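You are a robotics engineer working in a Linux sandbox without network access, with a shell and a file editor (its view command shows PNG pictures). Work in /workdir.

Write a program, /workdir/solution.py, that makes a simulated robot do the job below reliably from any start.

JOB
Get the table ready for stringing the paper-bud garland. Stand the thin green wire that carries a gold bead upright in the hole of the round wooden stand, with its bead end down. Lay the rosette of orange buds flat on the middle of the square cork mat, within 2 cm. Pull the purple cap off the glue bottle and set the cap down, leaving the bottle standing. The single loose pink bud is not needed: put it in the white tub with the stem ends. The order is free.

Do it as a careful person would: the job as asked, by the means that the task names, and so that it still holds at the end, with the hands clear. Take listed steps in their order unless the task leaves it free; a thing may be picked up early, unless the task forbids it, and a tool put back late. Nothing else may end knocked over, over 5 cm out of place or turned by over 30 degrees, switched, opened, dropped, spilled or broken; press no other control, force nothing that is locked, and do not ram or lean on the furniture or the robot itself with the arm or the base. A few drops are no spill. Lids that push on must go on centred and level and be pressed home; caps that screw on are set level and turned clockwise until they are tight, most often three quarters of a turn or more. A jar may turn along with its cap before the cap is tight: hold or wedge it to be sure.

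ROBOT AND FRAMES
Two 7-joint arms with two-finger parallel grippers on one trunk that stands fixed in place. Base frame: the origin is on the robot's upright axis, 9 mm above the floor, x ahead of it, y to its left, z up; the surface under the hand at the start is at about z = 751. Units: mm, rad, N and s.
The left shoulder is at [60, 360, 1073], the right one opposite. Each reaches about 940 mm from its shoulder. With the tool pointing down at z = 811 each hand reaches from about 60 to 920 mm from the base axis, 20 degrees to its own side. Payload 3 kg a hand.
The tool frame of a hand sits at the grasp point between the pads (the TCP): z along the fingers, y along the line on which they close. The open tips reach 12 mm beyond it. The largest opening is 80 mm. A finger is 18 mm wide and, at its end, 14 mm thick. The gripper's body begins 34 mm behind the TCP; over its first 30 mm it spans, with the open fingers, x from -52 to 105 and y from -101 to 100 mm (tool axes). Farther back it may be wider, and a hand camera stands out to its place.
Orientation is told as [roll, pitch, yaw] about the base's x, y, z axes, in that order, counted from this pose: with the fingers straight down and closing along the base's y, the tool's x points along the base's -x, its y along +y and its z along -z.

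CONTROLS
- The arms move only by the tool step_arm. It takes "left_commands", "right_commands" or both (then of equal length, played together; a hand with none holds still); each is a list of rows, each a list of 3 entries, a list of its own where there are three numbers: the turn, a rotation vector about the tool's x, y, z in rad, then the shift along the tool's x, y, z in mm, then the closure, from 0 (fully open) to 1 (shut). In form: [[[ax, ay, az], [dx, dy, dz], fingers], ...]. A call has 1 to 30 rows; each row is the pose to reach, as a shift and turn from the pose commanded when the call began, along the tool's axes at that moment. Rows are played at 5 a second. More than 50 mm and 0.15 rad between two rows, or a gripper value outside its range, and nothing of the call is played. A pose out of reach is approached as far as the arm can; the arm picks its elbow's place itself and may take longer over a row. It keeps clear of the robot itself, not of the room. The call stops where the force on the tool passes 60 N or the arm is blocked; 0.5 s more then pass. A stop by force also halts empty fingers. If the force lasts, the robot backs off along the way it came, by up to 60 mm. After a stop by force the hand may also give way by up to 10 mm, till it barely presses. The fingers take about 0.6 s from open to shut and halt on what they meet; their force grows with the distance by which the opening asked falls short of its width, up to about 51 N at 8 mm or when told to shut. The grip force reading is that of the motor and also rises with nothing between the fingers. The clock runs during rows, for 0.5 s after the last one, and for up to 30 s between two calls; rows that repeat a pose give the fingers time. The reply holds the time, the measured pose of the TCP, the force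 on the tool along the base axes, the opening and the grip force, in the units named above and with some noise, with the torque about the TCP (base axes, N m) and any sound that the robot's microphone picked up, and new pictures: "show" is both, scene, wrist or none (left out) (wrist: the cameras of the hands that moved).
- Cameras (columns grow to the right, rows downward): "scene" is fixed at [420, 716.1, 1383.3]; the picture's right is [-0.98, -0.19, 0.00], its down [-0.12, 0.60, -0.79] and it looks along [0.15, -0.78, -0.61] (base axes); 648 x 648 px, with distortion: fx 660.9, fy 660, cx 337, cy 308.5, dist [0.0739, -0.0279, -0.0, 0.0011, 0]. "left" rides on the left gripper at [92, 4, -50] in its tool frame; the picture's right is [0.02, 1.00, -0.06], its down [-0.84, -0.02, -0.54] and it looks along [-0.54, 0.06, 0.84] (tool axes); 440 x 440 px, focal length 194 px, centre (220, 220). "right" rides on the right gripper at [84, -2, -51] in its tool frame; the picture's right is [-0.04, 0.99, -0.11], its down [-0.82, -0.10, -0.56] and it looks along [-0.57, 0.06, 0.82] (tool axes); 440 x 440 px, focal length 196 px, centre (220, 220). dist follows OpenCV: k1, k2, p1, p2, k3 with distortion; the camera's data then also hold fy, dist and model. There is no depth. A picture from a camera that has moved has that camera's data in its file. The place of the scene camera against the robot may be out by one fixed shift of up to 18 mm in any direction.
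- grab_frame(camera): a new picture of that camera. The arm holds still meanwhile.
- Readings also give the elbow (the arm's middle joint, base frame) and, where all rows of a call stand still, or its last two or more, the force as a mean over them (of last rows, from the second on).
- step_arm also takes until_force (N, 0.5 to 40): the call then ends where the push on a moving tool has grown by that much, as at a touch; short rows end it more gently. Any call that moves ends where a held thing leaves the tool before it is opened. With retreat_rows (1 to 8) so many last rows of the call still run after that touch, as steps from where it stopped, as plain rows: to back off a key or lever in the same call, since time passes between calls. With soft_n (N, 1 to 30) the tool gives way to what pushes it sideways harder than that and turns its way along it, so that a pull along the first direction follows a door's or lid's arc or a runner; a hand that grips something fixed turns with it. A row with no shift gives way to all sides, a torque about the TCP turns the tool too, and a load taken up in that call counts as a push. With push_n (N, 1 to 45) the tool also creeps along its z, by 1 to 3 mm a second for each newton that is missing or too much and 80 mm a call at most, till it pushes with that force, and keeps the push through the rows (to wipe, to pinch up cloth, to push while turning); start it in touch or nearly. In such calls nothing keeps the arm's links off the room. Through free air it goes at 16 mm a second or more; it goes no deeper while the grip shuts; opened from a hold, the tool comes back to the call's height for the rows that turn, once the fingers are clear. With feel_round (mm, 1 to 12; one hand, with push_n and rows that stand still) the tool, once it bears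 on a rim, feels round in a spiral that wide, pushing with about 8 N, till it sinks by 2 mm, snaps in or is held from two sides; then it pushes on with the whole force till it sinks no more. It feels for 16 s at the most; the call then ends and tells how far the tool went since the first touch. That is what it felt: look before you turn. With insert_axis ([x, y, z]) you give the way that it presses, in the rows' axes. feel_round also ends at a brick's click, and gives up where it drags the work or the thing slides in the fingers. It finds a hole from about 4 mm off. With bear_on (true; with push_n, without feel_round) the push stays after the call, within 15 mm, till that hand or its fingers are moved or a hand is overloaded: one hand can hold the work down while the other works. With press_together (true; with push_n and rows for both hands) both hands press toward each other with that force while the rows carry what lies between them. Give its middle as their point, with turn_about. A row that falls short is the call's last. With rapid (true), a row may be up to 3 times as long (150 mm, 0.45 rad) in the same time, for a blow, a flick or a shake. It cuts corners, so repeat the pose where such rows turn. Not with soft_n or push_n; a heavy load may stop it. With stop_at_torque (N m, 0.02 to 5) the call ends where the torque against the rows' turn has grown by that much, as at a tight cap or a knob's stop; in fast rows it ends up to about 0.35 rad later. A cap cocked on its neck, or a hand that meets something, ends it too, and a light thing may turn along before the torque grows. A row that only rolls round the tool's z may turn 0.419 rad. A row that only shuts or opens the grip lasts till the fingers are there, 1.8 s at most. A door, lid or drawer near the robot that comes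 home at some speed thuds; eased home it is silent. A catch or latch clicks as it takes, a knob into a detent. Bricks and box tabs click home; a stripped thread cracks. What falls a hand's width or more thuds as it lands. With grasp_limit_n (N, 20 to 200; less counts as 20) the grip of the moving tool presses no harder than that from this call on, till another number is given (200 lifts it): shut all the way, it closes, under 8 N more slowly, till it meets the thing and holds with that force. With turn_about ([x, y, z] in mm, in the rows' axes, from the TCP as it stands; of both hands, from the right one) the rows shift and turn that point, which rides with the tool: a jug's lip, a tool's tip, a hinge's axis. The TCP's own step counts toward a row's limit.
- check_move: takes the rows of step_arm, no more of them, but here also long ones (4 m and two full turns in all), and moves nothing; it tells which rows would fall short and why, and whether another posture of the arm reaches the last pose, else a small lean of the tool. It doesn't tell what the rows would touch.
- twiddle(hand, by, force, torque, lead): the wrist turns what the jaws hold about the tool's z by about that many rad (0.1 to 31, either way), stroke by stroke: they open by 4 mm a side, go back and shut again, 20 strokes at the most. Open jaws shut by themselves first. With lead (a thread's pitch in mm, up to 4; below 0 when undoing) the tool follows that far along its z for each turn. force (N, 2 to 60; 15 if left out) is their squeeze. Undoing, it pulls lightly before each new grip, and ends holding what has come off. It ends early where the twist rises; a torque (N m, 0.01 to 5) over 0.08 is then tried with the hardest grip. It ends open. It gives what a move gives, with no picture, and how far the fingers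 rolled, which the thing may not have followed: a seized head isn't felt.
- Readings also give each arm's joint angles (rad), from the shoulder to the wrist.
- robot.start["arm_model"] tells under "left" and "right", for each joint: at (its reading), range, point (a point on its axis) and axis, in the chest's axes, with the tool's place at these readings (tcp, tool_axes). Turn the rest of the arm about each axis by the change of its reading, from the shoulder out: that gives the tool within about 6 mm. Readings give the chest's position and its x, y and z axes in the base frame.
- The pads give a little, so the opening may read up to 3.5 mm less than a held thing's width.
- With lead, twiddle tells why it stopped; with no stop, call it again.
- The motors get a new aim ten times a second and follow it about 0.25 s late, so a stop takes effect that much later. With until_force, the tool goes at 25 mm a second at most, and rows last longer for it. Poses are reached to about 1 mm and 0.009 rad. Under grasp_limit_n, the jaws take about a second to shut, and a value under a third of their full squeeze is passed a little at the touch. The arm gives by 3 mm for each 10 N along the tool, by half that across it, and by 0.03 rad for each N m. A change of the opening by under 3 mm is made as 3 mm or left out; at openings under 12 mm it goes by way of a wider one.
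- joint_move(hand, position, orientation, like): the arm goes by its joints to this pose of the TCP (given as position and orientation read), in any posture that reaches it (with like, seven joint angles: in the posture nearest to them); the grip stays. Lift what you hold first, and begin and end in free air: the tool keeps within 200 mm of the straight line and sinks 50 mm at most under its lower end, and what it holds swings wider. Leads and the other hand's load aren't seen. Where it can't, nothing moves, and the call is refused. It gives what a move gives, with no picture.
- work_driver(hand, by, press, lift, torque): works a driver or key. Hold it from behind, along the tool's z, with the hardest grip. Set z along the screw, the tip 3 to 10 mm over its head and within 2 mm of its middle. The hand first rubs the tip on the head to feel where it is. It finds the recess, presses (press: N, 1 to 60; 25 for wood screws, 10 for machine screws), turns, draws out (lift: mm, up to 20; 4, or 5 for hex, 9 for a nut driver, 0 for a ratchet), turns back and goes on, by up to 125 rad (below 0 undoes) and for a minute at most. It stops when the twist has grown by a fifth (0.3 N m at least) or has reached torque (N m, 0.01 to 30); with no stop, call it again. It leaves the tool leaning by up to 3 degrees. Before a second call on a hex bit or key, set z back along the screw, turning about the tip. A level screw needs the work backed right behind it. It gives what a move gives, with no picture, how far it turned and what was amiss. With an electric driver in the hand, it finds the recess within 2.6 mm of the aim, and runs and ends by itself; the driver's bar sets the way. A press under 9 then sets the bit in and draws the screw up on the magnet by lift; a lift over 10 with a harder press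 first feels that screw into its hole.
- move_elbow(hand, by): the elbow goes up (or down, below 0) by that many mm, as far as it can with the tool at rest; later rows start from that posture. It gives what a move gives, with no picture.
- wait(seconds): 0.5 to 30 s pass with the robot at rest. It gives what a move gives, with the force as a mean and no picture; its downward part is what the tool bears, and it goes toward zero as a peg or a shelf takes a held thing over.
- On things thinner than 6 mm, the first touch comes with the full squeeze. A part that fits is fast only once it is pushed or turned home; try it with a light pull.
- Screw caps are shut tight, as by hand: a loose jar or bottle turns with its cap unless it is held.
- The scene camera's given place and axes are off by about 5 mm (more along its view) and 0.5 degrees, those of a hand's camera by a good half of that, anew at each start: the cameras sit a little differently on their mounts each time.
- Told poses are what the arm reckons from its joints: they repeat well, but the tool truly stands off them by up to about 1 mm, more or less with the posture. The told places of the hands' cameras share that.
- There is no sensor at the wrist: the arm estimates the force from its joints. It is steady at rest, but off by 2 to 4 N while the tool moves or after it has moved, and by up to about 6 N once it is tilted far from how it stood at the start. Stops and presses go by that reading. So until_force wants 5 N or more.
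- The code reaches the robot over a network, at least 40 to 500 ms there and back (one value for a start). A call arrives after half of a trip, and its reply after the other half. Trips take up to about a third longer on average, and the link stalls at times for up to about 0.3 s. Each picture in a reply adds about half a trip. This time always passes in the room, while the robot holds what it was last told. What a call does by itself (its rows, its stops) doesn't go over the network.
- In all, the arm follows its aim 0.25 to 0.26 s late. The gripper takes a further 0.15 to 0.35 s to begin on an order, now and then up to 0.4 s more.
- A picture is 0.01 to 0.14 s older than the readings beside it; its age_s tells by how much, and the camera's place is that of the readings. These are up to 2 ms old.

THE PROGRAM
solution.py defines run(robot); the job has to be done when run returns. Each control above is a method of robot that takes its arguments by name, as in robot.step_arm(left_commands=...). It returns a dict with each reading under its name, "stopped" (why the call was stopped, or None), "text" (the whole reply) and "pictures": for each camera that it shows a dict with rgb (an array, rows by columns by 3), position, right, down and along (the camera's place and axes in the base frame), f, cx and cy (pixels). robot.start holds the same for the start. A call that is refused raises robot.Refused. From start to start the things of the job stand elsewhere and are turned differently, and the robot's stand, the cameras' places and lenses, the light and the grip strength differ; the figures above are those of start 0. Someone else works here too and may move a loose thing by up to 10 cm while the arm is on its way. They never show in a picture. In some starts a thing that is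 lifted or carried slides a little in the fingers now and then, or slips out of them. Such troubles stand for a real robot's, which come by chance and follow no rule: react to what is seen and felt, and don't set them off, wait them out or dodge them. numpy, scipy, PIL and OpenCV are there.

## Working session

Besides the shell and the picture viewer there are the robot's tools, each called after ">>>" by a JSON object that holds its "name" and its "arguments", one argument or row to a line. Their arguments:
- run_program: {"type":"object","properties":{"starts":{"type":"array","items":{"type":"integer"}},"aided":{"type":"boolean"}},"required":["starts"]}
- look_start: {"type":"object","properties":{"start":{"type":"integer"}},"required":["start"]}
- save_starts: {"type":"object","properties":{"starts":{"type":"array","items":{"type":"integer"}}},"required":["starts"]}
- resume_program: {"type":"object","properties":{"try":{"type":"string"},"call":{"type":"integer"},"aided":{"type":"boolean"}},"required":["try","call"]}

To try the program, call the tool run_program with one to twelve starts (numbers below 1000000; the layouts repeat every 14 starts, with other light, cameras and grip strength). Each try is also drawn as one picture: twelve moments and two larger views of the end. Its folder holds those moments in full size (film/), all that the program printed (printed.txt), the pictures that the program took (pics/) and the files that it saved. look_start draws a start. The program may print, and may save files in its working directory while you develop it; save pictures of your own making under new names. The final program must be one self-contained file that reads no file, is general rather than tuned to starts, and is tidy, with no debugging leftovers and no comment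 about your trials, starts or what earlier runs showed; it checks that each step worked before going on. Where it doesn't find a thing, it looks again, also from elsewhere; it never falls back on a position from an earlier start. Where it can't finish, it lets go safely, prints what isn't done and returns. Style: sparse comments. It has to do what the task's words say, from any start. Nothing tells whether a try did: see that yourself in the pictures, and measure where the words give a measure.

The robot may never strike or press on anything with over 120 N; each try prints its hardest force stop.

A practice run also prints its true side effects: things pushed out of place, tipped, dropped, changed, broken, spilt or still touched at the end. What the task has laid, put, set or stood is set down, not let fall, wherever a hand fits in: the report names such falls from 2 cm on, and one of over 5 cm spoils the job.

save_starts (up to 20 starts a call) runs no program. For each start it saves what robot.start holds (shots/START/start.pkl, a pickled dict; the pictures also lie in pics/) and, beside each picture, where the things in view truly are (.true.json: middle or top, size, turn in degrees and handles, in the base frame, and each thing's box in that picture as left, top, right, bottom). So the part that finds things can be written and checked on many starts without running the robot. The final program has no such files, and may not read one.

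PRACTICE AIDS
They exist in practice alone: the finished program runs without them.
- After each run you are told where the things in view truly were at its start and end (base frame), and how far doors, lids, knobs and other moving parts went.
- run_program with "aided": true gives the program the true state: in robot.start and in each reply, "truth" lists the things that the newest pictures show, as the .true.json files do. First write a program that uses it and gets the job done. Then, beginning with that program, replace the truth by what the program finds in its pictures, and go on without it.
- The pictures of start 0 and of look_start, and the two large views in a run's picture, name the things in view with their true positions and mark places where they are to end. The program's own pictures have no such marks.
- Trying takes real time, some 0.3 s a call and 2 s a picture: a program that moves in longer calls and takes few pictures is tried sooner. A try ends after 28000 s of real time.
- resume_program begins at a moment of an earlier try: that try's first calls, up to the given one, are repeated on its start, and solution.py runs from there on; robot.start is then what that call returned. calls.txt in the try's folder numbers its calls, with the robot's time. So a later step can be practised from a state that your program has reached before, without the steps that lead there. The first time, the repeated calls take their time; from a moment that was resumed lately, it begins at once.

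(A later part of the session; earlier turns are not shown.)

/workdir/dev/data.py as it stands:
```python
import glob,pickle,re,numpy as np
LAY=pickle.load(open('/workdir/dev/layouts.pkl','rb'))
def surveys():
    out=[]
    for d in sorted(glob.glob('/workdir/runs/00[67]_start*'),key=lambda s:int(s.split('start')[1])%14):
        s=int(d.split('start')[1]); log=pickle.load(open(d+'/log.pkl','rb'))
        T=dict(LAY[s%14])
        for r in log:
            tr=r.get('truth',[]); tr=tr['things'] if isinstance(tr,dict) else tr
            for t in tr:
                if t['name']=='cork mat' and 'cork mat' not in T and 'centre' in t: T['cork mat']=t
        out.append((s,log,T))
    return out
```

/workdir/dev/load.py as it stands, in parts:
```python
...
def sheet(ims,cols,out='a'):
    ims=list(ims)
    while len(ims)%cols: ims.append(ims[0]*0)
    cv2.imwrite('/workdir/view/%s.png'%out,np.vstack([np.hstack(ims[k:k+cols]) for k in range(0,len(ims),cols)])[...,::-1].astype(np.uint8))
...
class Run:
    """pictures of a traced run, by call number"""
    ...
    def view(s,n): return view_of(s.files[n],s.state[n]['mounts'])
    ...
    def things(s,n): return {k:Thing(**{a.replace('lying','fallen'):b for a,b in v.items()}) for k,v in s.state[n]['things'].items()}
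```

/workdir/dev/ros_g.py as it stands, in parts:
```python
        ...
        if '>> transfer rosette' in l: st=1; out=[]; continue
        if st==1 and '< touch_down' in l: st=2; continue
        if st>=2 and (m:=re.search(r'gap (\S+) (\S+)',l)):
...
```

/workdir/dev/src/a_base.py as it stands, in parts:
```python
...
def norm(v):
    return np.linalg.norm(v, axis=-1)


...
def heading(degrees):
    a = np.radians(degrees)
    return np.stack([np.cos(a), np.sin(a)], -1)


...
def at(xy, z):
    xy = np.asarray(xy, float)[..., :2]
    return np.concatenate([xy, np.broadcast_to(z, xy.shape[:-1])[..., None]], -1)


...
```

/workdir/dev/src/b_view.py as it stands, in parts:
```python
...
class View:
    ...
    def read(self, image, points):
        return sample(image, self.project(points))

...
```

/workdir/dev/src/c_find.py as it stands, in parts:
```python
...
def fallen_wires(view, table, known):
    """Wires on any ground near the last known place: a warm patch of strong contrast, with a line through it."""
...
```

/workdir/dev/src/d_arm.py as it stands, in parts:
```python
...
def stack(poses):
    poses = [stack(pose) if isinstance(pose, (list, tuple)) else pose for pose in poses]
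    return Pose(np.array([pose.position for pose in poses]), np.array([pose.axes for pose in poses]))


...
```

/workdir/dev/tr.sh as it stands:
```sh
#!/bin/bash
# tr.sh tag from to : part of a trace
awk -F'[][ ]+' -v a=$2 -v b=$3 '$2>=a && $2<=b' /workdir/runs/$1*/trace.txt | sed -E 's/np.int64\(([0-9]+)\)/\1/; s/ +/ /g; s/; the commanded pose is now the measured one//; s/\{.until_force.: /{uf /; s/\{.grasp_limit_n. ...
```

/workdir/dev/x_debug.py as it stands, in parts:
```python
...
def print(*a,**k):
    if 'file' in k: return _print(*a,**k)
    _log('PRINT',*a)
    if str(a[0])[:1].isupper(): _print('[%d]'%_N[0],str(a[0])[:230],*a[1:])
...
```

>>> {"name": "run_program", "arguments": {
  "starts": [141,138,134,151],
  "aided": true
}}

```text
start 141: the program ran to its end; ended at 804 s after 494 calls; force stops 0; side effects: none; picture: runs/058_start141/film.png
truly, at the start (base frame, mm): garland wire middle [426.0, 105.0, 768.0], turned -102.0 degrees; wire stand middle [857.0, 16.0, 778.0], turned -86.0 degrees; bud rosette middle [391.0, -43.0, 768.0], turned 36.0 degrees; cork mat top [612.0, 15.0, 770.0], turned -79.0 degrees; glue bottle middle [749.0, -305.0, 826.0], turned 161.0 degrees; dyed paper bud middle [427.0, 307.0, 767.0], turned -49.0 degrees; white tub middle [639.0, 212.0, 780.0], turned -80.0 degrees; glue cap middle [749.0, -305.0, 880.0], turned 161.0 degrees; awl middle [588.0, -311.0, 772.0], turned -89.0 degrees; bud rosette middle [792.0, -208.0, 772.0], turned -72.0 degrees; desk fan vanes middle [938.0, -259.0, 955.0], turned to 0.0 degrees (shut 0.0, open 180.0); bud rosette middle [790.0, -142.0, 772.0], turned -89.0 degrees; steel tray middle [820.0, -175.0, 771.0], turned -89.0 degrees; bud rosette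 middle [849.0, -142.0, 772.0], turned -55.0 degrees; medium-stemmed paper bud middle [699.0, 360.0, 772.0], turned 61.0 degrees; long-stemmed paper bud middle [719.0, 344.0, 772.0], turned -13.0 degrees
truly, at the end (base frame, mm): garland wire middle [597.0, 14.0, 773.0], turned -108.0 degrees; wire stand middle [857.0, 16.0, 778.0], turned -86.0 degrees; bud rosette middle [601.0, -18.0, 774.0], turned 42.0 degrees; cork mat top [600.0, -19.0, 770.0], turned -80.0 degrees; glue bottle middle [749.0, -305.0, 826.0], turned 161.0 degrees; dyed paper bud middle [427.0, 307.0, 767.0], turned -49.0 degrees; white tub middle [639.0, 212.0, 780.0], turned -80.0 degrees; steel dish middle [604.0, 566.0, 779.0], turned -89.0 degrees; awl middle [588.0, -311.0, 772.0], turned -89.0 degrees; medium-stemmed paper bud middle [709.0, 433.0, 772.0], turned -39.0 degrees
truly, parts that move: desk fan vanes turns from 0 (shut) to 180 (open) degrees: 0 at the start, 0 to 0 on the way, 0 at the end; thread drawer slides from 0 (shut) to 300 (open) mm: 0 at the start, 0 to 0 on the way, 0 at the end; paper drawer slides from 0 (shut) to 300 (open) mm: 0 at the start, 0 to 0 on the way, 0 at the end
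[115] Could not 1 the fingers did not get down beside the wire
[155] Could not 1 the wire is not where it was
[269] Could not 3 the fingers did not get down beside the wire
[373] Could not 4 the wire is not to be seen
[411] Could not 4 the wire is not to be seen
[448] Could not 4 the wire is not to be seen
[486] Could not 4 the wire is not to be seen

start 138: the program ran to its end; ended at 1015 s after 636 calls; force stops 0; side effects: none; picture: runs/058_start138/film.png
truly, at the start (base frame, mm): garland wire middle [464.0, 136.0, 765.0], turned -89.0 degrees; wire stand middle [851.0, 52.0, 775.0], turned -100.0 degrees; bud rosette middle [443.0, 11.0, 765.0], turned 97.0 degrees; cork mat top [658.0, 70.0, 767.0], turned -76.0 degrees; glue bottle middle [752.0, -287.0, 823.0], turned 159.0 degrees; dyed paper bud middle [394.0, 450.0, 763.0], turned 47.0 degrees; white tub middle [673.0, 289.0, 777.0], turned -93.0 degrees; glue cap middle [752.0, -287.0, 877.0], turned 159.0 degrees; printed card disc middle [732.0, 190.0, 761.0], turned -45.0 degrees; white card disc middle [747.0, 211.0, 761.0], turned -84.0 degrees; medium-stemmed paper bud middle [712.0, 421.0, 768.0], turned 66.0 degrees; short-stemmed paper bud middle [759.0, 371.0, 769.0], turned -102.0 degrees; long-stemmed paper bud middle [733.0, 407.0, 768.0], turned -8.0 degrees; printed card disc middle [749.0, 180.0, 762.0], turned -137.0 degrees; awl middle [661.0, -258.0, 768.0], turned -84.0 degrees; medium-stemmed paper bud middle [735.0, 414.0, 768.0], turned -28.0 degrees
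truly, at the end (base frame, mm): garland wire middle [436.0, -8.0, 765.0], turned 120.0 degrees; wire stand middle [858.0, 53.0, 775.0], turned -93.0 degrees; bud rosette middle [650.0, 77.0, 770.0], turned 98.0 degrees; cork mat top [649.0, 78.0, 767.0], turned -76.0 degrees; glue bottle middle [752.0, -287.0, 823.0], turned 159.0 degrees; dyed paper bud middle [394.0, 450.0, 763.0], turned 47.0 degrees; white tub middle [659.0, 251.0, 777.0], turned -94.0 degrees; steel dish middle [598.0, 617.0, 775.0], turned -84.0 degrees; medium-stemmed paper bud middle [715.0, 494.0, 769.0], turned -34.0 degrees
truly, parts that move: desk fan vanes turns from 0 (shut) to 180 (open) degrees: 0 at the start, 0 to 0 on the way, 0 at the end; thread drawer slides from 0 (shut) to 300 (open) mm: 0 at the start, 0 to 0 on the way, 0 at the end
[208] Could not 3 the fingers did not get down beside the wire
[291] Could not 4 the fingers did not get down beside the wire
[351] Could not 5 the fingers did not get down beside the wire
[466] Could not 7 the fingers did not get down beside the wire
[505] Could not 7 the fingers did not get down beside the wire
[544] Could not 7 the fingers did not get down beside the wire

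start 134: the program ran to its end; ended at 476 s after 242 calls; force stops 0; side effects: none; picture: runs/058_start134/film.png
truly, at the start (base frame, mm): garland wire middle [353.0, 48.0, 770.0], turned -102.0 degrees; wire stand middle [892.0, 59.0, 780.0], turned -121.0 degrees; bud rosette middle [381.0, 126.0, 770.0], turned -54.0 degrees; cork mat top [573.0, -63.0, 772.0], turned -111.0 degrees; glue bottle middle [562.0, -259.0, 828.0], turned 0.0 degrees; dyed paper bud middle [409.0, 233.0, 768.0], turned -37.0 degrees; white tub middle [627.0, 129.0, 782.0], turned -92.0 degrees; glue cap middle [562.0, -259.0, 881.0], turned 0.0 degrees; short-stemmed paper bud middle [685.0, 246.0, 774.0], turned 83.0 degrees; short-stemmed paper bud middle [680.0, 253.0, 775.0], turned -47.0 degrees; short-stemmed paper bud middle [663.0, 264.0, 774.0], turned 113.0 degrees; long-stemmed paper bud middle [723.0, 218.0, 773.0], turned -21.0 degrees; long-stemmed paper bud middle [725.0, 223.0, 773.0], turned -38.0 degrees; short-stemmed paper bud middle [668.0, 271.0, 773.0], turned -59.0 degrees; short-stemmed paper bud middle [690.0, 266.0, 774.0], turned -125.0 degrees; long-stemmed paper bud middle [730.0, 240.0, 773.0], turned -8.0 degrees
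truly, at the end (base frame, mm): garland wire middle [535.0, -51.0, 774.0], turned -67.0 degrees; wire stand middle [892.0, 59.0, 780.0], turned -121.0 degrees; bud rosette middle [580.0, -75.0, 776.0], turned -79.0 degrees; cork mat top [581.0, -76.0, 772.0], turned -112.0 degrees; glue bottle middle [562.0, -259.0, 828.0], turned 0.0 degrees; white tub middle [627.0, 129.0, 782.0], turned -92.0 degrees; awl middle [496.0, -387.0, 773.0], turned -93.0 degrees; glue cap middle [562.0, -259.0, 881.0], turned 0.0 degrees; steel dish middle [583.0, 485.0, 779.0], turned -93.0 degrees; printed card strip middle [617.0, 634.0, 766.0], turned -89.0 degrees; paper drawer middle [418.0, 545.0, 662.0], slid to 59.7 (shut 0.0, open 300.0); medium-stemmed paper bud middle [651.0, 350.0, 773.0], turned 20.0 degrees; long-stemmed paper bud middle [656.0, 325.0, 773.0], turned -54.0 degrees; punch button middle [734.0, 552.0, 810.0], slid to -0.0 (shut 0.0, open 8.0); medium-stemmed paper bud middle [663.0, 328.0, 773.0], turned -74.0 degrees
truly, parts that move: desk fan vanes turns from 0 (shut) to 180 (open) degrees: 0 at the start, 0 to 0 on the way, 0 at the end; paper drawer slides from 0 (shut) to 300 (open) mm: 59.7 at the start, 59.7 to 59.7 on the way, 59.7 at the end; punch button slides from 0 (shut) to 8 (open) mm: -0 at the start, -0 to -0 on the way, -0 at the end
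[107] Could not 1 the wire is not where it was
[143] Could not 1 the wire is not where it was
[181] Could not 1 the fingers did not get down beside the wire
[230] Could not 1 the wire is not where it was

start 151: the program ran to its end; ended at 241 s after 155 calls; force stops 0; side effects: none; picture: runs/058_start151/film.png
truly, at the start (base frame, mm): garland wire middle [387.0, 83.0, 764.0], turned -100.0 degrees; wire stand middle [843.0, -60.0, 774.0], turned -76.0 degrees; bud rosette middle [397.0, -120.0, 764.0], turned 109.0 degrees; cork mat top [594.0, 10.0, 766.0], turned -88.0 degrees; glue bottle middle [600.0, -109.0, 822.0], turned -12.0 degrees; dyed paper bud middle [541.0, 341.0, 763.0], turned 50.0 degrees; white tub middle [626.0, 215.0, 776.0], turned -88.0 degrees; glue cap middle [600.0, -109.0, 876.0], turned -12.0 degrees; awl middle [554.0, -329.0, 768.0], turned -90.0 degrees; cork mat middle [594.0, 10.0, 763.0], turned -85.0 degrees; medium-stemmed paper bud middle [684.0, 339.0, 768.0], turned 59.0 degrees; long-stemmed paper bud middle [703.0, 323.0, 768.0], turned -15.0 degrees; medium-stemmed paper bud middle [707.0, 329.0, 768.0], turned -35.0 degrees; short-stemmed paper bud middle [725.0, 284.0, 768.0], turned -109.0 degrees; medium-stemmed paper bud middle [700.0, 384.0, 768.0], turned -70.0 degrees; medium-stemmed paper bud middle [724.0, 373.0, 768.0], turned 72.0 degrees
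truly, at the end (base frame, mm): garland wire middle [564.0, 69.0, 768.0], turned -113.0 degrees; wire stand middle [843.0, -60.0, 774.0], turned -76.0 degrees; bud rosette middle [594.0, 10.0, 770.0], turned 108.0 degrees; cork mat top [594.0, 10.0, 766.0], turned -88.0 degrees; glue bottle middle [600.0, -109.0, 822.0], turned -12.0 degrees; dyed paper bud middle [541.0, 341.0, 763.0], turned 50.0 degrees; white tub middle [626.0, 215.0, 776.0], turned -88.0 degrees; steel dish middle [594.0, 547.0, 774.0], turned -90.0 degrees; awl middle [554.0, -329.0, 768.0], turned -90.0 degrees; printed card strip middle [620.0, 697.0, 761.0], turned -86.0 degrees; medium-stemmed paper bud middle [696.0, 411.0, 768.0], turned -41.0 degrees
truly, parts that move: desk fan vanes turns from 0 (shut) to 180 (open) degrees: 0 at the start, 0 to 0 on the way, 0 at the end
[92] Could not 1 the wire is not where it was
[110] Could not 1 the wire is not where it was
[128] Could not 1 the wire is not where it was
[145] Could not 1 the wire is not where it was
```

```bash
cd /workdir && for s in 151 134 141; do echo $s; dev/tr.sh 058_start$s 70 380 100 | grep -E "locate wire|WIRE ERR|PRINT|truth mat|touch_down" | sed -E 's/< locate wire //; s/PRINT Could not/!!/; s/< touch_down/td/' | cut -c1-75 | head -$([ $s = 141 ] && echo 52 || echo 16); done
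```

```text
151
85 ([535.7, 332.6], 95.5, 0, 0.91) (0.1s)
85 WIRE ERR 1 [-24.2 220.8] 0 False ([564.0, 69.0, 768.0], -113.0, 96)
90 None (0.0s)
92 None (0.0s)
92 !! 1 the wire is not where it was
103 ([535.6, 332.4], 95.5, 0, 1.0) (0.1s)
103 WIRE ERR 1 [-24.3 220.6] 0 False ([564.0, 69.0, 768.0], -113.0, 96)
108 None (0.1s)
110 None (0.0s)
110 !! 1 the wire is not where it was
121 ([535.4, 332.2], 96.0, 0, 0.98) (0.0s)
121 WIRE ERR 1 [-24.1 220.4] 0 False ([564.0, 69.0, 768.0], -113.0, 96)
126 None (0.0s)
128 None (0.0s)
128 !! 1 the wire is not where it was
138 ([535.5, 332.6], 96.0, 0, 0.78) (0.1s)
134
83 None (0.1s)
97 ([569.0, -25.5], 30.5, 6, 0.72, 'lying') (0.6s)
97 WIRE ERR 1 [-2.1 0.7] 6 True ([534.0, -48.0, 774.0], -58.0, 96)
103 ([566.6, -23.8], 32.5, 6, 0.55, 'lying') (0.1s)
105 None (0.1s)
107 None (0.1s)
107 !! 1 the wire is not where it was
119 None (0.0s)
133 ([569.4, -25.3], 31.0, 6, 0.73, 'lying') (0.5s)
133 WIRE ERR 1 [-1.5 0.6] 6 True ([534.0, -48.0, 774.0], -58.0, 96)
139 ([567.0, -23.7], 32.0, 6, 0.55, 'lying') (0.1s)
141 None (0.1s)
143 None (0.1s)
143 !! 1 the wire is not where it was
155 None (0.1s)
169 ([569.4, -26.5], 33.0, 6, 0.71, 'lying') (0.5s)
141
89 None (0.0s)
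103 ([613.7, 54.8], 333.0, 6, 0.73, 'lying') (0.8s)
103 WIRE ERR 1 [-2.6 0.3] 6 True ([578.0, 74.0, 772.0], -116.0, 96)
109 ([612.9, 54.4], 332.5, 6, 0.73, 'lying') (0.1s)
111 ([608.7, 54.8], 331.5, 6, 0.55, 'lying') (0.1s)
114 truth mat [613.0, 15.0, 767.0] -76.0 0 
115 td left 5.4 (7.6s)
115 !! 1 the fingers did not get down beside the wire
117 truth mat [606.0, 2.0, 767.0] -76.0 0 
131 None (0.1s)
145 ([611.6, 46.9], 330.0, 6, 0.73, 'lying') (0.7s)
145 WIRE ERR 1 [-1.7 -0.6] 6 True ([576.0, 69.0, 772.0], -129.0, 96)
151 ([610.7, 48.1], 330.5, 6, 0.74, 'lying') (0.1s)
153 None (0.1s)
155 None (0.0s)
155 !! 1 the wire is not where it was
167 None (0.1s)
181 ([611.1, 46.4], 330.0, 6, 0.73, 'lying') (0.6s)
181 WIRE ERR 1 [-2.1 -1.1] 6 True ([576.0, 69.0, 772.0], -129.0, 96)
187 ([610.3, 47.5], 330.0, 6, 0.73, 'lying') (0.1s)
189 ([607.7, 46.7], 328.5, 6, 0.53, 'lying') (0.1s)
192 td left 0.2 (5.1s)
193 truth mat [607.0, 3.0, 767.0] -76.0 0 
212 ([726.7, 81.9], 20.0, 0, 1.0) (0.1s)
212 WIRE ERR 2 [-0.8 -1.8] 0 False ([687.0, 69.0, 771.0], 111.0, 90)
218 ([726.2, 82.2], 19.0, 0, 0.97) (0.0s)
220 ([725.8, 82.0], 19.0, 0, 0.91) (0.0s)
223 td left 1.0 (4.2s)
243 None (0.1s)
257 ([640.5, 18.2], 340.0, 6, 0.73, 'lying') (0.7s)
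257 WIRE ERR 3 [-2.9 -1.1] 6 True ([603.0, 34.0, 773.0], 43.0, 94)
263 ([636.7, 17.5], 338.0, 6, 0.61, 'lying') (0.1s)
265 ([632.4, 17.4], 350.5, 6, 0.46, 'lying') (0.1s)
269 td left 5.5 (8.6s)
269 !! 3 the fingers did not get down beside the wire
271 truth mat [604.0, -12.0, 767.0] -76.0 0 
285 None (0.1s)
299 ([640.6, 12.4], 345.0, 6, 0.74, 'lying') (0.6s)
299 WIRE ERR 3 [-2.9 -0.4] 6 True ([602.0, 24.0, 773.0], -103.0, 94)
305 ([636.7, 12.9], 344.5, 6, 0.74, 'lying') (0.0s)
307 ([633.6, 11.0], 172.5, 6, 0.58, 'lying') (0.1s)
311 ([635.4, 11.2], 343.5, 6, 0.65, 'lying') (0.0s)
314 ([635.8, 11.8], 343.5, 6, 0.65, 'lying') (0.0s)
316 ([635.6, 11.4], 343.0, 6, 0.6, 'lying') (0.1s)
320 td left 3.8 (7.1s)
321 truth mat [605.0, -6.0, 767.0] -76.0 0 
328 td left 0.0 (8.1s)
329 truth mat [600.0, -19.0, 767.0] -77.0 0 
343 None (0.0s)
356 None (0.1s)
373 None (0.1s)
373 !! 4 the wire is not to be seen
```

```bash
cd /workdir/dev && cat > ev_fallen.py <<'E'
from load import *
tag=sys.argv[1]; R=Run(tag); ims=[]
for n in [k for k in R.state if int(sys.argv[2])<=k<=int(sys.argv[3])]:
    v=R.view(n); st=R.state[n]; K=R.things(n); c=np.array(st['truth']['wire'][0])
    S=sorted(fallen_wires(v,st['table'],K),key=lambda s:-s.score)[:3]
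    print(n,K['wire'].score,*['%s %.0f %.2f e%.0f |'%(s.xy.round(),s.yaw,s.score,norm(s.xy-43*heading(s.yaw)-c[:2])) for s in S])
    g=np.linspace(85,-85,255); P=at(np.stack(np.meshgrid(g,g,indexing='ij'),-1)+c[:2],c[2]+2); ims.append(v.read(v.rgb,P))
sheet(ims,4)
E
python ev_fallen.py 058_start141 344 356; cd ..; dev/tr.sh 058_start138 70 640 100 | grep -E "WIRE ERR|PRINT|truth (mat|tub|stand)|touch_down|askew_plan" | sed -E 's/< locate wire //; s/PRINT Could not/!!/; s/< touch_down/td/; s/< askew_plan [a-z]* wire//' | cut -c1-70 | awk '{k=$1; if ($2 ~ /^\(/) {last=substr($0,1,28); next} if (last) print last; last=""; print}' | grep -v '!!' | head -60
```

```text
71 td left 0.2 (2.5s)
105 WIRE ERR 1 [-0.6 -0.1] 6 True ([630.0, 149.0, 769.0], -136.0, 96)
105  ('left', 27.4, 40, [0.4
117 td left 3.8 (8.0s)
118 truth mat [662.0, 72.0, 764.0] -73.0 0 
151 WIRE ERR 2 [-2.3 1.2] 0 True ([706.0, 145.0, 765.0], 46.0, 93)
151  ('left', 27.3, 40, [0.3
151  None (0.0s)
151  ('left', 27.3, 40, [0.3
162 td left 0.3 (4.2s)
196 WIRE ERR 3 [-1.7 0.7] 6 True ([677.0, 32.0, 769.0], 119.0, 96)
196  ('left', 38.6, 50, [0.4
208 td left 4.7 (7.1s)
210 truth mat [649.0, 79.0, 764.0] -73.0 0 
238 WIRE ERR 3 [-1.7 -0.3] 6 True ([672.0, 35.0, 769.0], 153.0, 96)
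250  ('left', 30.7, 50, [0.4
259 td left 4.2 (8.4s)
260 truth mat [649.0, 78.0, 764.0] -73.0 0 
279 WIRE ERR 4 [-0.9 0.2] 0 False ([781.0, 9.0, 765.0], 154.0, 93)
279  ('right', 76.4, 1, [0.4
291 td right 26.1 (5.2s)
293 truth stand [858.0, 53.0, 775.0] -93.0 0 
307 WIRE ERR 4 [-1.3 0. ] 0 False ([781.0, 9.0, 765.0], 154.0, 93)
307  ('right', 69.0, 3, [0.5
319 td right -0.9 (4.5s)
340 WIRE ERR 5 [-0.4 0.3] 0 False ([635.0, 188.0, 765.0], 129.0, 93)
340  ('left', 49.2, 40, [0.2
350 truth tub [674.0, 289.0, 777.0] -93.0 0 
351 td left 32.1 (4.3s)
352 truth tub [674.0, 289.0, 777.0] -93.0 1 
353 truth tub [673.0, 290.0, 777.0] -93.0 0 
367 WIRE ERR 5 [-0.5 0.4] 0 False ([635.0, 188.0, 765.0], 129.0, 93)
367  ('left', 51.9, 44, [0.2
377 truth tub [673.0, 291.0, 777.0] -94.0 0 
377 td left 0.4 (3.8s)
411 WIRE ERR 6 [-1.2 1. ] 0 True ([690.0, 200.0, 766.0], 70.0, 93)
411  ('left', 44.2, 10, [0.2
411  None (0.0s)
411  ('left', 44.2, 10, [0.2
423 td left 0.4 (4.3s)
455 WIRE ERR 7 [-2.5 2.7] 3 True ([635.0, 284.0, 784.0], 76.0, 73)
455  ('left', 16.7, 40, [0.2
466 truth tub [673.0, 291.0, 777.0] -94.0 1 
466 td left 28.4 (6.5s)
467 truth tub [673.0, 291.0, 777.0] -94.0 0 
468 truth tub [667.0, 279.0, 779.0] -94.0 3 
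469 truth tub [667.0, 278.0, 777.0] -94.0 0 
494 WIRE ERR 7 [0.5 6.3] 3 True ([636.0, 271.0, 782.0], 125.0, 74)
494  ('left', 15.6, 40, [0.2
504 truth tub [667.0, 277.0, 777.0] -94.0 0 
505 truth tub [667.0, 277.0, 777.0] -94.0 1 
505 td left 28.5 (8.0s)
506 truth tub [667.0, 278.0, 777.0] -94.0 0 
507 truth tub [665.0, 275.0, 777.0] -95.0 0 
533 WIRE ERR 7 [-3.5 0.1] 3 True ([636.0, 270.0, 782.0], 139.0, 74)
533  ('left', 25.8, 44, [0.2
543 truth tub [666.0, 275.0, 777.0] -95.0 1 
544 truth tub [666.0, 274.0, 777.0] -95.0 0 
544 td left 28.5 (5.7s)
546 truth tub [664.0, 270.0, 777.0] -95.0 0 Traceback (most recent call last):
  File "/workdir/dev/ev_fallen.py", line 5, in <module>
    S=sorted(fallen_wires(v,st['table'],K),key=lambda s:-s.score)[:3]
      ~~~~~~^^^^^^^^^^^^^^^^^^^^^^^^^^^^^^^^^^^^^^^^^^^^^^^^^^^^^
  File "/workdir/solution.py", line 465, in fallen_wires
    last, end = known['wire'], WIRE_LENGTH - WIRE_STUB
                ~~~~~^^^^^^^^
KeyError: 'wire'
```

View /workdir/view/a.png

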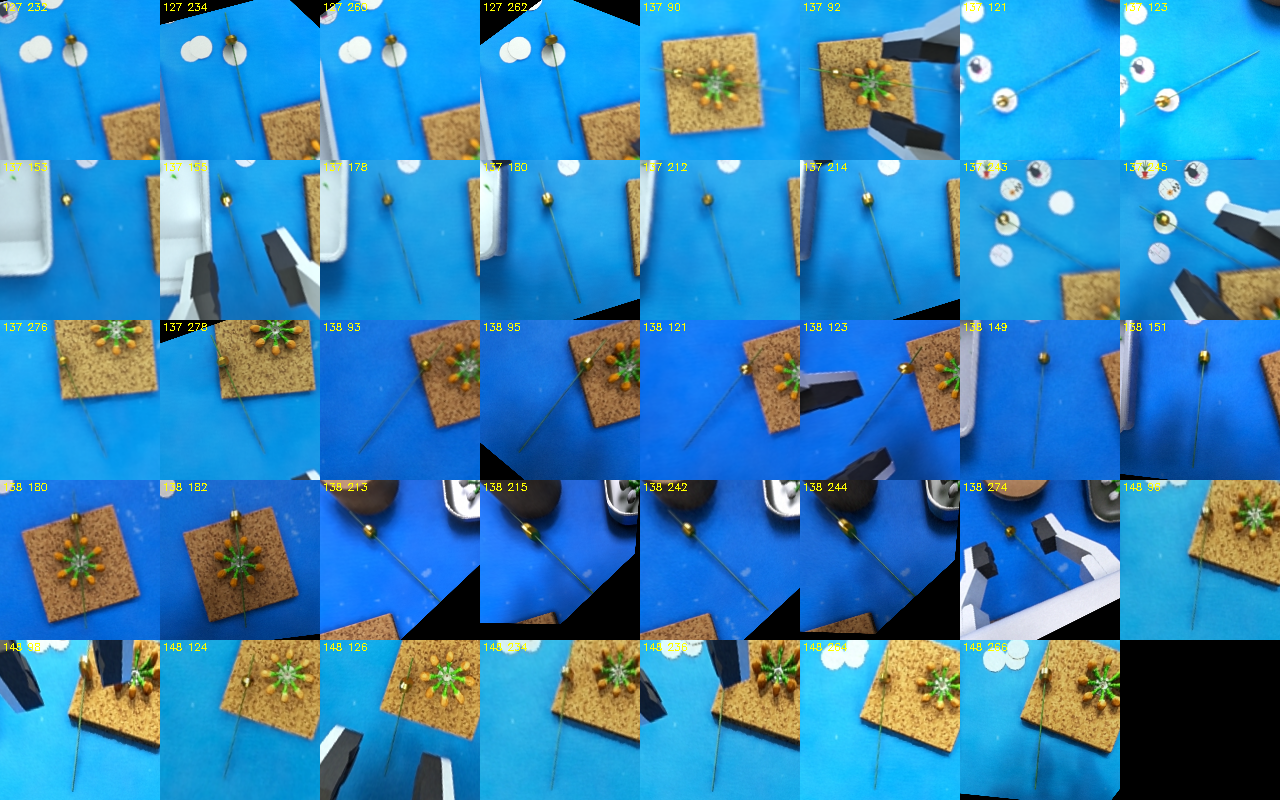

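```bash
cd /workdir && wc -l dev/src/*.py && cat dev/src/g_job.py | head -420
```

```text
  138 dev/src/a_base.py
  119 dev/src/b_view.py
  317 dev/src/c_find.py
  294 dev/src/d_arm.py
  217 dev/src/e_plan.py
  123 dev/src/f_scene.py
  784 dev/src/g_job.py
 1992 total


# ---------------------------------------------------------------- the job

HOVER, CARRY, FINGERTIP = 150, 62, 12
HANDY_PLACE = (540, -40)
MOST_ROUNDS, MOST_TRIES, SLIP_WEIGHT = 40, 5, .4
ASKEW = (0, -25, 25, 180, 155, 205)
GENTLE_GRIP, FIRM_GRIP, FULL_GRIP = 20, 30, 200
LEAST_SQUEEZE, MOST_SQUEEZE = 4.5, 8.5
# The wire is held by its bead; in the tool's axes these are the bead's place and the way to the tip.
WIRE_LEAN, MOST_WIRE_TILT, THREAD_DEPTH, THREAD_REACH, WIRE_RELEASE = 25, 10, 13, 944, 32
PROBES = np.vstack([(0, 0), *circles(1.2, 6), *circles(2.4, 12)])
THREAD_LEAN = 90 + np.degrees(WIRE_SLOPE) - WIRE_LEAN
BEAD_SEAT, WIRE_WAY = np.array([3., 0., 8.3]), turn('y', -THREAD_LEAN)[:, 2]
WIRE_RUN = np.linspace(WIRE_STUB, WIRE_STUB - WIRE_LENGTH, 15)
# Taken with the opposite lean, its long end points ahead like a cane.
CANE_LEAN, CANE_SEAT = 42, np.array([-4.5, 0., 8.])
CANE_POINTS = CANE_SEAT + np.outer(WIRE_RUN, turn('y', -WIRE_LEAN - CANE_LEAN) @ WIRE_WAY)
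CANE_TOUCH = CANE_POINTS[-3:-1].mean(0)
STROKE, MOST_STROKES = 32, 5
COLLAR_HOLD, BODY_HOLD, CAP_HOLD, PULL, PULL_OPENING = 90, 62, 121.5, 32, 36
# A fallen cap is taken aslant, with its middle at this place in the tool, and stood up by leaning the other way.
CAP_SEAT, CAP_TAKING_LEAN, CAP_STANDING_LEAN = np.array([-.5, 0., 11.2]), 30, 52
SLANTS = {'wire': (BEAD_RADIUS, WIRE_LEAN, BEAD_SEAT), 'cane': (BEAD_RADIUS, -CANE_LEAN, CANE_SEAT),
          'bead': (BEAD_RADIUS, 0, (FINGERTIP - BEAD_RADIUS) * UP), 'cap': (CAP_RADIUS, CAP_TAKING_LEAN, CAP_SEAT)}


@dataclass
class Grasp:
    """How a thing is taken: the opening before, the gap that shows it is held, and its extent in the hand."""
    opening: float
    gaps: tuple
    points: np.ndarray


GRASPS = {
    'bud': Grasp(30, (1.5, 12), box((-28, 28), (-5, 5), (5, 12))),
    'rosette': Grasp(76, (36, 58), box((-27, 27), (-27, 27), (4, 12))),
    'cap': Grasp(27, (5, 27), box((-14, 14), (-7, 7), (0, 19))),
    'wire': Grasp(25, (8, 15), BEAD_SEAT + np.outer(WIRE_RUN, WIRE_WAY)),
    'bottle': Grasp(56, (16, 24), np.zeros((0, 3))),
}


@dataclass
class Load:
    """What a hand holds, and where it can be set down if things go wrong."""
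    kind: str
    points: np.ndarray
    refuge: Pose
    joints: np.ndarray


def tracked(pose, before, after):
    """The pose, shifted and turned as the thing's estimate was."""
    period = 360 if before.fallen and after.fallen else KINDS[before.kind].symmetry
    angle = (after.yaw - before.yaw + period / 2) % period - period / 2 if period else 0.
    return pose.turned(turn('z', angle), at(before.xy, 0.)).moved(at(after.xy - before.xy, after.base - before.base))


def seated(point, yaw, lean, seat):
    """The pose in which that place of the tool is at the point."""
    pose = tool(point, yaw, lean)
    return pose.moved(-pose.axes @ seat)


def upright(point, yaw):
    """The pose, leaning toward the yaw, in which the held wire stands with its tip on that point."""
    return seated(point + WIRE_STUB * UP, yaw + 180, -THREAD_LEAN, BEAD_SEAT)


class Job:
    def __init__(self, robot):
        self.link = Link(robot)
        self.arms = [Arm(self.link, side) for side in ('left', 'right')]
        self.scene = Scene(self.link, self.arms)
        self.things, self.placed = self.scene.things, self.scene.placed
        self.failures = Counter()
        self.blocked_grasps, self.squeeze = [], LEAST_SQUEEZE
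        self.bottle_home = self.stand_home = None
        self.cap_off = self.wire_seen_up = False

    @property
    def table(self):
        return self.scene.table

    def other(self, arm):
        return self.arms[1 - self.arms.index(arm)]

    # Getting about

    def travel(self, arm, joints, floor):
        if not arm.load and abs(arm.gap - arm.opening) > 4:
            arm.open(arm.opening)
        tips = finger_points(arm.gap)
        if arm.load:
            tips = np.vstack([tips, arm.load.points])
        for _ in range(3):
            stops = way_round(arm, joints, self.scene.obstacles(), tips, self.other(arm), floor)
            if not stops:
                break
            for stop in stops:
                arm.swing(stop)
                if not arm.stands_like(stop):
                    break
            else:
                return
        arm.missed.append(arm.chain.forward(joints[None])[0][0])
        raise Trouble(f'there is no clear way for the {arm.side} hand')

    def park(self, arm):
        if arm.load:
            self.let_go(arm)
        goal = self.scene.station(arm, *PARKED)
        joints = arm.chain.solve(goal, HOME_JOINTS)
        if norm(arm.pose.position - goal.position) > 40 or not arm.stands_like(joints):
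            arm.opening = 80.
            try:
                self.travel(arm, joints, HOVER + 50)
            except Trouble:
                arm.rise(goal.position[2])
                if self.other(arm).load or arm.pose.position[2] < self.table + 240:
                    raise
                arm.swing(joints)

    def survey(self, *stations):
        if self.scene.ground:
            for arm in self.arms:
                self.park(arm)
        self.scene.survey(stations or (NEAR, FAR))
        for arm in self.arms:
            arm.parked_neighbour = cKDTree(self.other(arm).outline())

    def look_closely(self, kind):
        """Looks from four sides round the place where the thing was last."""
        self.things[kind].score, place, views = 0, at(self.things[kind].xy, self.table), []
        arm = min(self.arms, key=lambda arm: norm(place - arm.chain.shoulder))
        for spin in (-90, 0, 90, 180):
            routes = [[tool(place, bearing(place - arm.chain.shoulder), lean, spin).backed(HOVER - 15)]
                      for lean in (0, 20, 40)]
            if plan := choose((0, 10, 20), Leg(arm, routes, self.scene.obstacles(), arm.opening)):
                self.travel(arm, plan.start, HOVER)
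                views.append(self.scene.look(arm))
        self.park(arm)
        if self.scene.locate(kind, views, 200):
            self.scene.seen.add(kind)

    def need(self, *kinds):
        for kind in kinds:
            if kind in self.things.keys() - self.scene.seen - {'bottle'}:
                self.look_closely(kind)
        for stations in ((OUTWARD, FAR, INWARD, NEAR), (CLOSE_IN, OUTER, FAR_INWARD, FAR, NEAR)):
            if not self.scene.seen.issuperset(kinds):
                self.survey(*stations)
        for kind in kinds:
            if kind not in self.scene.seen:
                raise Trouble(f'the {kind} is not to be seen')

    def confirm(self, kind, arm):
        """Looks at the thing from where the hand is, and if need be from higher up."""
        thing = self.scene.check(kind, arm)
        if not thing:
            arm.rise(max(self.table + HOVER + 50, arm.pose.position[2] + 15))
            thing = self.scene.check(kind, arm)
        if not thing:
            self.scene.seen.discard(kind)
            raise Trouble(f'the {kind} is not where it was')
        return thing

    def approach(self, kind, make_plan, looks, floor=HOVER + 20):
        """Goes through the first poses of a plan, looking at the thing; plans anew if it has been moved.

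        Returns the plan and its route, corrected by what was seen last.
        """
        for _ in range(4):
            plan = make_plan()
            if not plan:
                raise Trouble(f'the {kind} is out of reach')
            arm, before, bottle = plan.arm, self.things[kind], self.things.get('bottle')
            self.park(self.other(arm))
            if not arm.load:
                arm.opening = plan.legs[0].opening
            self.travel(arm, plan.start, floor)
            route = plan.route
            for k in range(looks):
                arm.move(route[k])
                after = self.confirm(kind, arm)
                route = [tracked(pose, before, after) for pose in plan.route]
                if (norm(after.xy - before.xy) > 12 or norm(route[0].rotation_to(plan.route[0])) > .25
                        or kind != 'bottle' and self.things.get('bottle') is not bottle):
                    if k:
                        arm.move(plan.route[0])
                    break
            else:
                if norm(arm.pose.position - route[looks - 1].position) > 16:
                    arm.move(route[looks - 1])
                return plan, route
        raise Trouble(f'the {kind} does not stay put')

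    def touch_down(self, arm, pose, above, below):
        """Goes down to the pose by feel. Returns how far over it the hand met something, or None."""
        arm.move(pose.raised(above), 15)
        height = None
        while arm.feel(UP * (pose.position[2] - below - arm.pose.position[2])):
            earlier, height = height, arm.pose.position[2] - pose.position[2]
            if height < 2.5 or earlier is not None and earlier - height < 1.5:
                return height
        return None

    def withdraw(self, arm):
        back = arm.pose.backed(45)
        arm.move(back if arm.reaches(back) else arm.pose.raised(35), 20)
        arm.rise(self.table + HOVER)

    def set_down(self, arm, pose, play=(-6, 14)):
        """Lowers the load until it bears, lets go and withdraws."""
        kind = arm.load.kind
        height = self.touch_down(arm, pose, CAP_LENGTH + 4, 8)
        if height is None or not play[0] < height < play[1]:
            raise Trouble(f'the {kind} did not come down where it should')
        if kind in ('bud', 'rosette'):
            with suppress(Slip):
                arm.nudge(1.3 * UP)
        arm.open(min(arm.gap + 18, 80), gently=True)
        self.withdraw(arm)

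    def rest_plan(self, arm, kind, spots, costs, poses):
        """Where to set a thing down. The poses are for one at the origin; the first sets it down, others take it."""
        obstacles, costs = self.scene.obstacles(), costs + norm(spots - arm.pose.position[:2]) / 12
        options = list(product(np.argsort(costs)[:60], range(0, 360, 30)))
        legs = []
        for pose in poses:
            ends = [pose.turned(turn('z', yaw), 0.).moved(at(spots[k], self.table)) for k, yaw in options]
            legs.append(Leg(arm, [[end.raised(42), end] for end in ends], obstacles, 30))
        costs = [costs[k] + 5 * norm(arm.pose.rotation_to(end)) for (k, _), (_, end) in zip(options, legs[0].routes)]
        if plan := choose(costs, *legs):
            return plan
        raise Trouble(f'there is no room to set the {kind} down')

    # Taking small things from the table

    def taking_plan(self, arm, thing, costs, routes, ignored):
        within = {TUB_FLOOR: 'tub', MAT_TOP: 'mat'}.get(thing.base)
        grasps = stack(routes)[:, -1]
        for blocked in self.blocked_grasps:
            alike = abs(grasps.axes[..., 1] @ blocked.axes[:, 1]) > .95
            costs = costs + 40 * (alike & (norm(grasps.position - blocked.position) < 6))
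        obstacles = self.scene.obstacles(thing.kind, within, *ignored)
        return choose(costs, Leg(arm, routes, obstacles, GRASPS[thing.kind].opening))

    def grasp_plan(self, arm, kind, *ignored):
        """The fingers come straight down."""
        thing = self.things[kind]
        turns = range(0, 360, 45) if kind == 'rosette' or kind == 'cap' and not thing.fallen else ASKEW
        costs, routes = [], []
        for angle, shift, hover in product(turns, (0, -7, 7) if thing.fallen else (0,), (HOVER, CARRY + 10)):
            pose = tool(at(thing.xy + shift * heading(thing.yaw), self.table + thing.base), thing.yaw + angle)
            routes.append([pose.raised(by) for by in (hover, CARRY, FINGERTIP + 20, FINGERTIP)])
            costs.append(8 * (angle % 45 > 0) + abs(shift) / 2 + 25 * (hover < HOVER))
        return self.taking_plan(arm, thing, costs, routes, ignored)

    def slant_plan(self, arm, kind, *ignored, holds=(), turns=(0,)):
        """The fingers lean along the lying thing."""
        thing, costs, routes = self.things[kind], [], []
        point = at(thing.xy, self.table + thing.base)
        for hold, angle in product(holds or [kind], turns):
            height, lean, seat = SLANTS[hold]
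            over, grasp = tool(point, thing.yaw + angle), seated(point + height * UP, thing.yaw + angle, lean, seat)
            routes += [[over.raised(HOVER), over.raised(CARRY), grasp.raised(TALL + 4), grasp],
                       [grasp.backed(70).raised(70), grasp.raised(CARRY - FINGERTIP), grasp.raised(TALL + 4), grasp]]
            costs += [80 * heading(angle)[1] ** 2 + abs(lean) / 5 + extra for extra in (0, 15)]
        return self.taking_plan(arm, thing, costs, routes, ignored)

    def pick(self, kind, arm, planner):
        aslant = planner != self.grasp_plan
        plan, route = self.approach(kind, lambda: planner(arm, kind), 3 - aslant)
        if aslant:
            self.travel(arm, arm.chain.solve(route[2], plan.postures[0][2]), 0)
        slack = 3 if self.scene.felt else 9
        beside = self.scene.obstacles(kind).highest(*[route[-1].position[:2]] * 2, arm.opening / 2 + 18)
        height = self.touch_down(arm, route[-1], slack + 6 + min(beside, TALL), slack + 2)
        if height is None or height > slack + 1.5:
            self.blocked_grasps.append(route[-1])
            raise Trouble(f'the fingers did not get down beside the {kind}')
        if kind != 'wire':
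            arm.nudge(.7 * UP)
        if kind == 'rosette':
            arm.pinch(2 * ROSETTE_RADIUS - self.squeeze)
            self.squeeze = min(self.squeeze + 1, MOST_SQUEEZE)
        else:
            arm.shut(GENTLE_GRIP, 6.5 if kind == 'wire' else 0)
        low, high = GRASPS[kind].gaps
        if not low < arm.gap < high:
            raise Trouble(f'the fingers did not shut on the {kind}')
        if kind == 'wire':
            arm.shut(FULL_GRIP)
        thing = self.things.pop(kind)
        self.placed.discard(kind)
        arm.load = Load(kind, GRASPS[kind].points, arm.pose, arm.joints)
        arm.move(arm.pose.raised(self.table + CARRY - arm.pose.position[2]), 12)
        if not self.holds(arm):
            raise Slip(f'the {kind} did not come up with the fingers')
        if not thing.base:
            self.scene.note_touch(self.table + height)
        return thing

    def holds(self, arm):
        """Whether the load is still in the fingers; the gap can't tell that of the soft rosette."""
        kind, pose = arm.load.kind, arm.pose
        if kind == 'rosette':
            view = self.scene.look(arm)
            return view.read(view.green, pose.place(lathe(((9, 8), (12, 8), (15, 8))))).mean() > .1
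        low, high = GRASPS[kind].gaps
        return low < arm.gap < high and arm.reading('grasp_force') > 3

    def able_arm(self, kind, *planners):
        """The arm that can best carry out all these plans for the thing; the bottle is moved if it is in the way."""
        def cost(plans):
            return sum(plan.cost for plan in plans) if plans else np.inf

        def best(*ignored):
            choices = ([planner(arm, kind, *ignored) for planner in planners] for arm in self.arms)
            return min(filter(all, choices), key=cost, default=None)

        found = best()
        if cost(found) > 120 and 'bottle' in self.things and cost(unhindered := best('bottle')) < cost(found) - 60:
            self.move_bottle_aside(unhindered)
            self.survey()
            found = best()
        if not found:
            raise Trouble(f'no hand can bring the {kind} to its place')
        return found[0].arm

    # The bud and the rosette

    def laying_plan(self, arm, target, *ignored):
        height = self.table + FINGERTIP + {'tub': TUB_FLOOR, 'mat': MAT_TOP}[target]
        thing = self.things[target]
        poses = [tool(at(thing.xy, height), thing.yaw + yaw) for yaw in range(0, 360, 30)]
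        routes = [[pose.raised(self.table + CARRY - height), pose] for pose in poses]
        return choose([0] * len(routes), Leg(arm, routes, self.scene.obstacles(target, *ignored), 50))

    def transfer(self, kind, target):
        self.need(kind, target)
        arm = self.able_arm(kind, self.grasp_plan, lambda arm, *ignored: self.laying_plan(arm, target, *ignored))
        thing = self.pick(kind, arm, self.grasp_plan)
        _, route = self.approach(target, lambda: self.laying_plan(arm, target), 1, CARRY)
        self.set_down(arm, route[-1])
        self.things[kind] = replace(thing, xy=self.things[target].xy)
        self.confirm(kind, arm)
        self.placed.add(kind)

    def bud_is_away(self):
        return 'bud' in self.placed and self.things['tub'].covers(self.things['bud'].xy, np.subtract(TUB_SIZE, 10))

    def rosette_is_laid(self):
        return 'rosette' in self.placed and norm(self.things['rosette'].xy - self.things['mat'].xy) < 11

    # Moving the bottle

    def bottle_spots(self):
        """Free places for the bottle, from which it can come back past the standing wire, and their costs."""
        start, obstacles = self.things['bottle'].xy, self.scene.obstacles('bottle', wire_up=True)
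        spots, costs = self.scene.free_spots(obstacles, BOTTLE_RADIUS + 22)
        near = norm(spots - start) < 480
        spots, costs = spots[near], costs[near]
        hurdles, flanks = np.array([[obstacles.highest(start, spot, radius) for spot in spots]
                                    for radius in (BOTTLE_RADIUS, 70)])
        costs += norm(spots - start) / 12 + hurdles / 2 + 30 * (flanks > TALL)
        return spots[hurdles <= TALL], costs[hurdles <= TALL]

    def carrying_plan(self, goal):
        """The way bends round what lies between if it can, and the fingers close along it."""
        start, obstacles = self.things['bottle'].xy, self.scene.obstacles('bottle')
        course, ways, costs, routes = bearing(goal - start), [], [], []
        for share, bulge in product((.3, .7), (0, -20, 20, -40, 40, -70, 70)):
            corner = start + share * (goal - start) + bulge * heading(course + 90)
            lift = 5 + 1.1 * max(obstacles.highest(end, corner, BOTTLE_RADIUS) for end in (start, goal))
            ways.append((lift + abs(bulge) / 12, lift, corner))
        ways = sorted(ways, key=lambda way: way[0])[:3] + ways[:1]
        for (cost, lift, corner), angle, lean in product(ways, range(0, 360, 30), (0, 20, 40, 60)):
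            pose = tool(at(start, 0.), course + angle, lean)
            pose = pose.raised(self.table + COLLAR_HOLD - pose.place(finger_points(0))[:, 2].min())
            way = [pose.moved(at(xy - start, lift))
                   for xy in (start, (start + corner) / 2, corner, (corner + goal) / 2, goal)]
            routes.append([pose.raised(95), pose.raised(50), pose, *way, way[-1].raised(-lift)])
            costs.append(cost + lean ** 2 / 80 + 14 * abs(heading(angle)[0]))
        return cheapest(choose(costs, Leg(arm, routes, obstacles, GRASPS['bottle'].opening)) for arm in self.arms)

    def collar_in_picture(self, arm):
        view = self.scene.look(arm)
        pixels = view.project(arm.pose.position) + square(45, 61)
        return np.average(pixels, 0, sample(view.violet, pixels) + 1e-6)

    def grip_collar(self, arm, pose):
        arm.move(pose, 8, until_force=8)
        low, high = GRASPS['bottle'].gaps
        if arm.shut(FIRM_GRIP) > high:
            arm.open(GRASPS['bottle'].opening, gently=True)
            pose = pose.raised(3.5)
            arm.move(pose)
            arm.shut(FIRM_GRIP)
        if not low < arm.gap < high:
            raise Trouble('the fingers did not shut on the collar of the bottle')
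        arm.load = Load('bottle', GRASPS['bottle'].points, pose, arm.joints)
        return pose

    def carry_bottle(self, goal):
        """Carries the bottle by its collar, just clear of the table; sets it down early if it slides in the fingers."""
        plan, route = self.approach('bottle', lambda: self.carrying_plan(goal), 2, HOVER + 50)
        arm, bottle, obstacles = plan.arm, self.things['bottle'], self.scene.obstacles('bottle')
        if self.bottle_home is None:
            self.bottle_home = bottle.xy
        pose, lift = self.grip_collar(arm, route[2]), route[3].position[2] - route[2].position[2]
        seat = self.collar_in_picture(arm)
        for xy in filled([bottle.xy, route[5].position[:2], goal], 24):
            there = pose.moved(at(xy - bottle.xy, 0.))
            arm.move(there.raised(lift), 7)
            self.things['bottle'] = replace(bottle, xy=xy)
```

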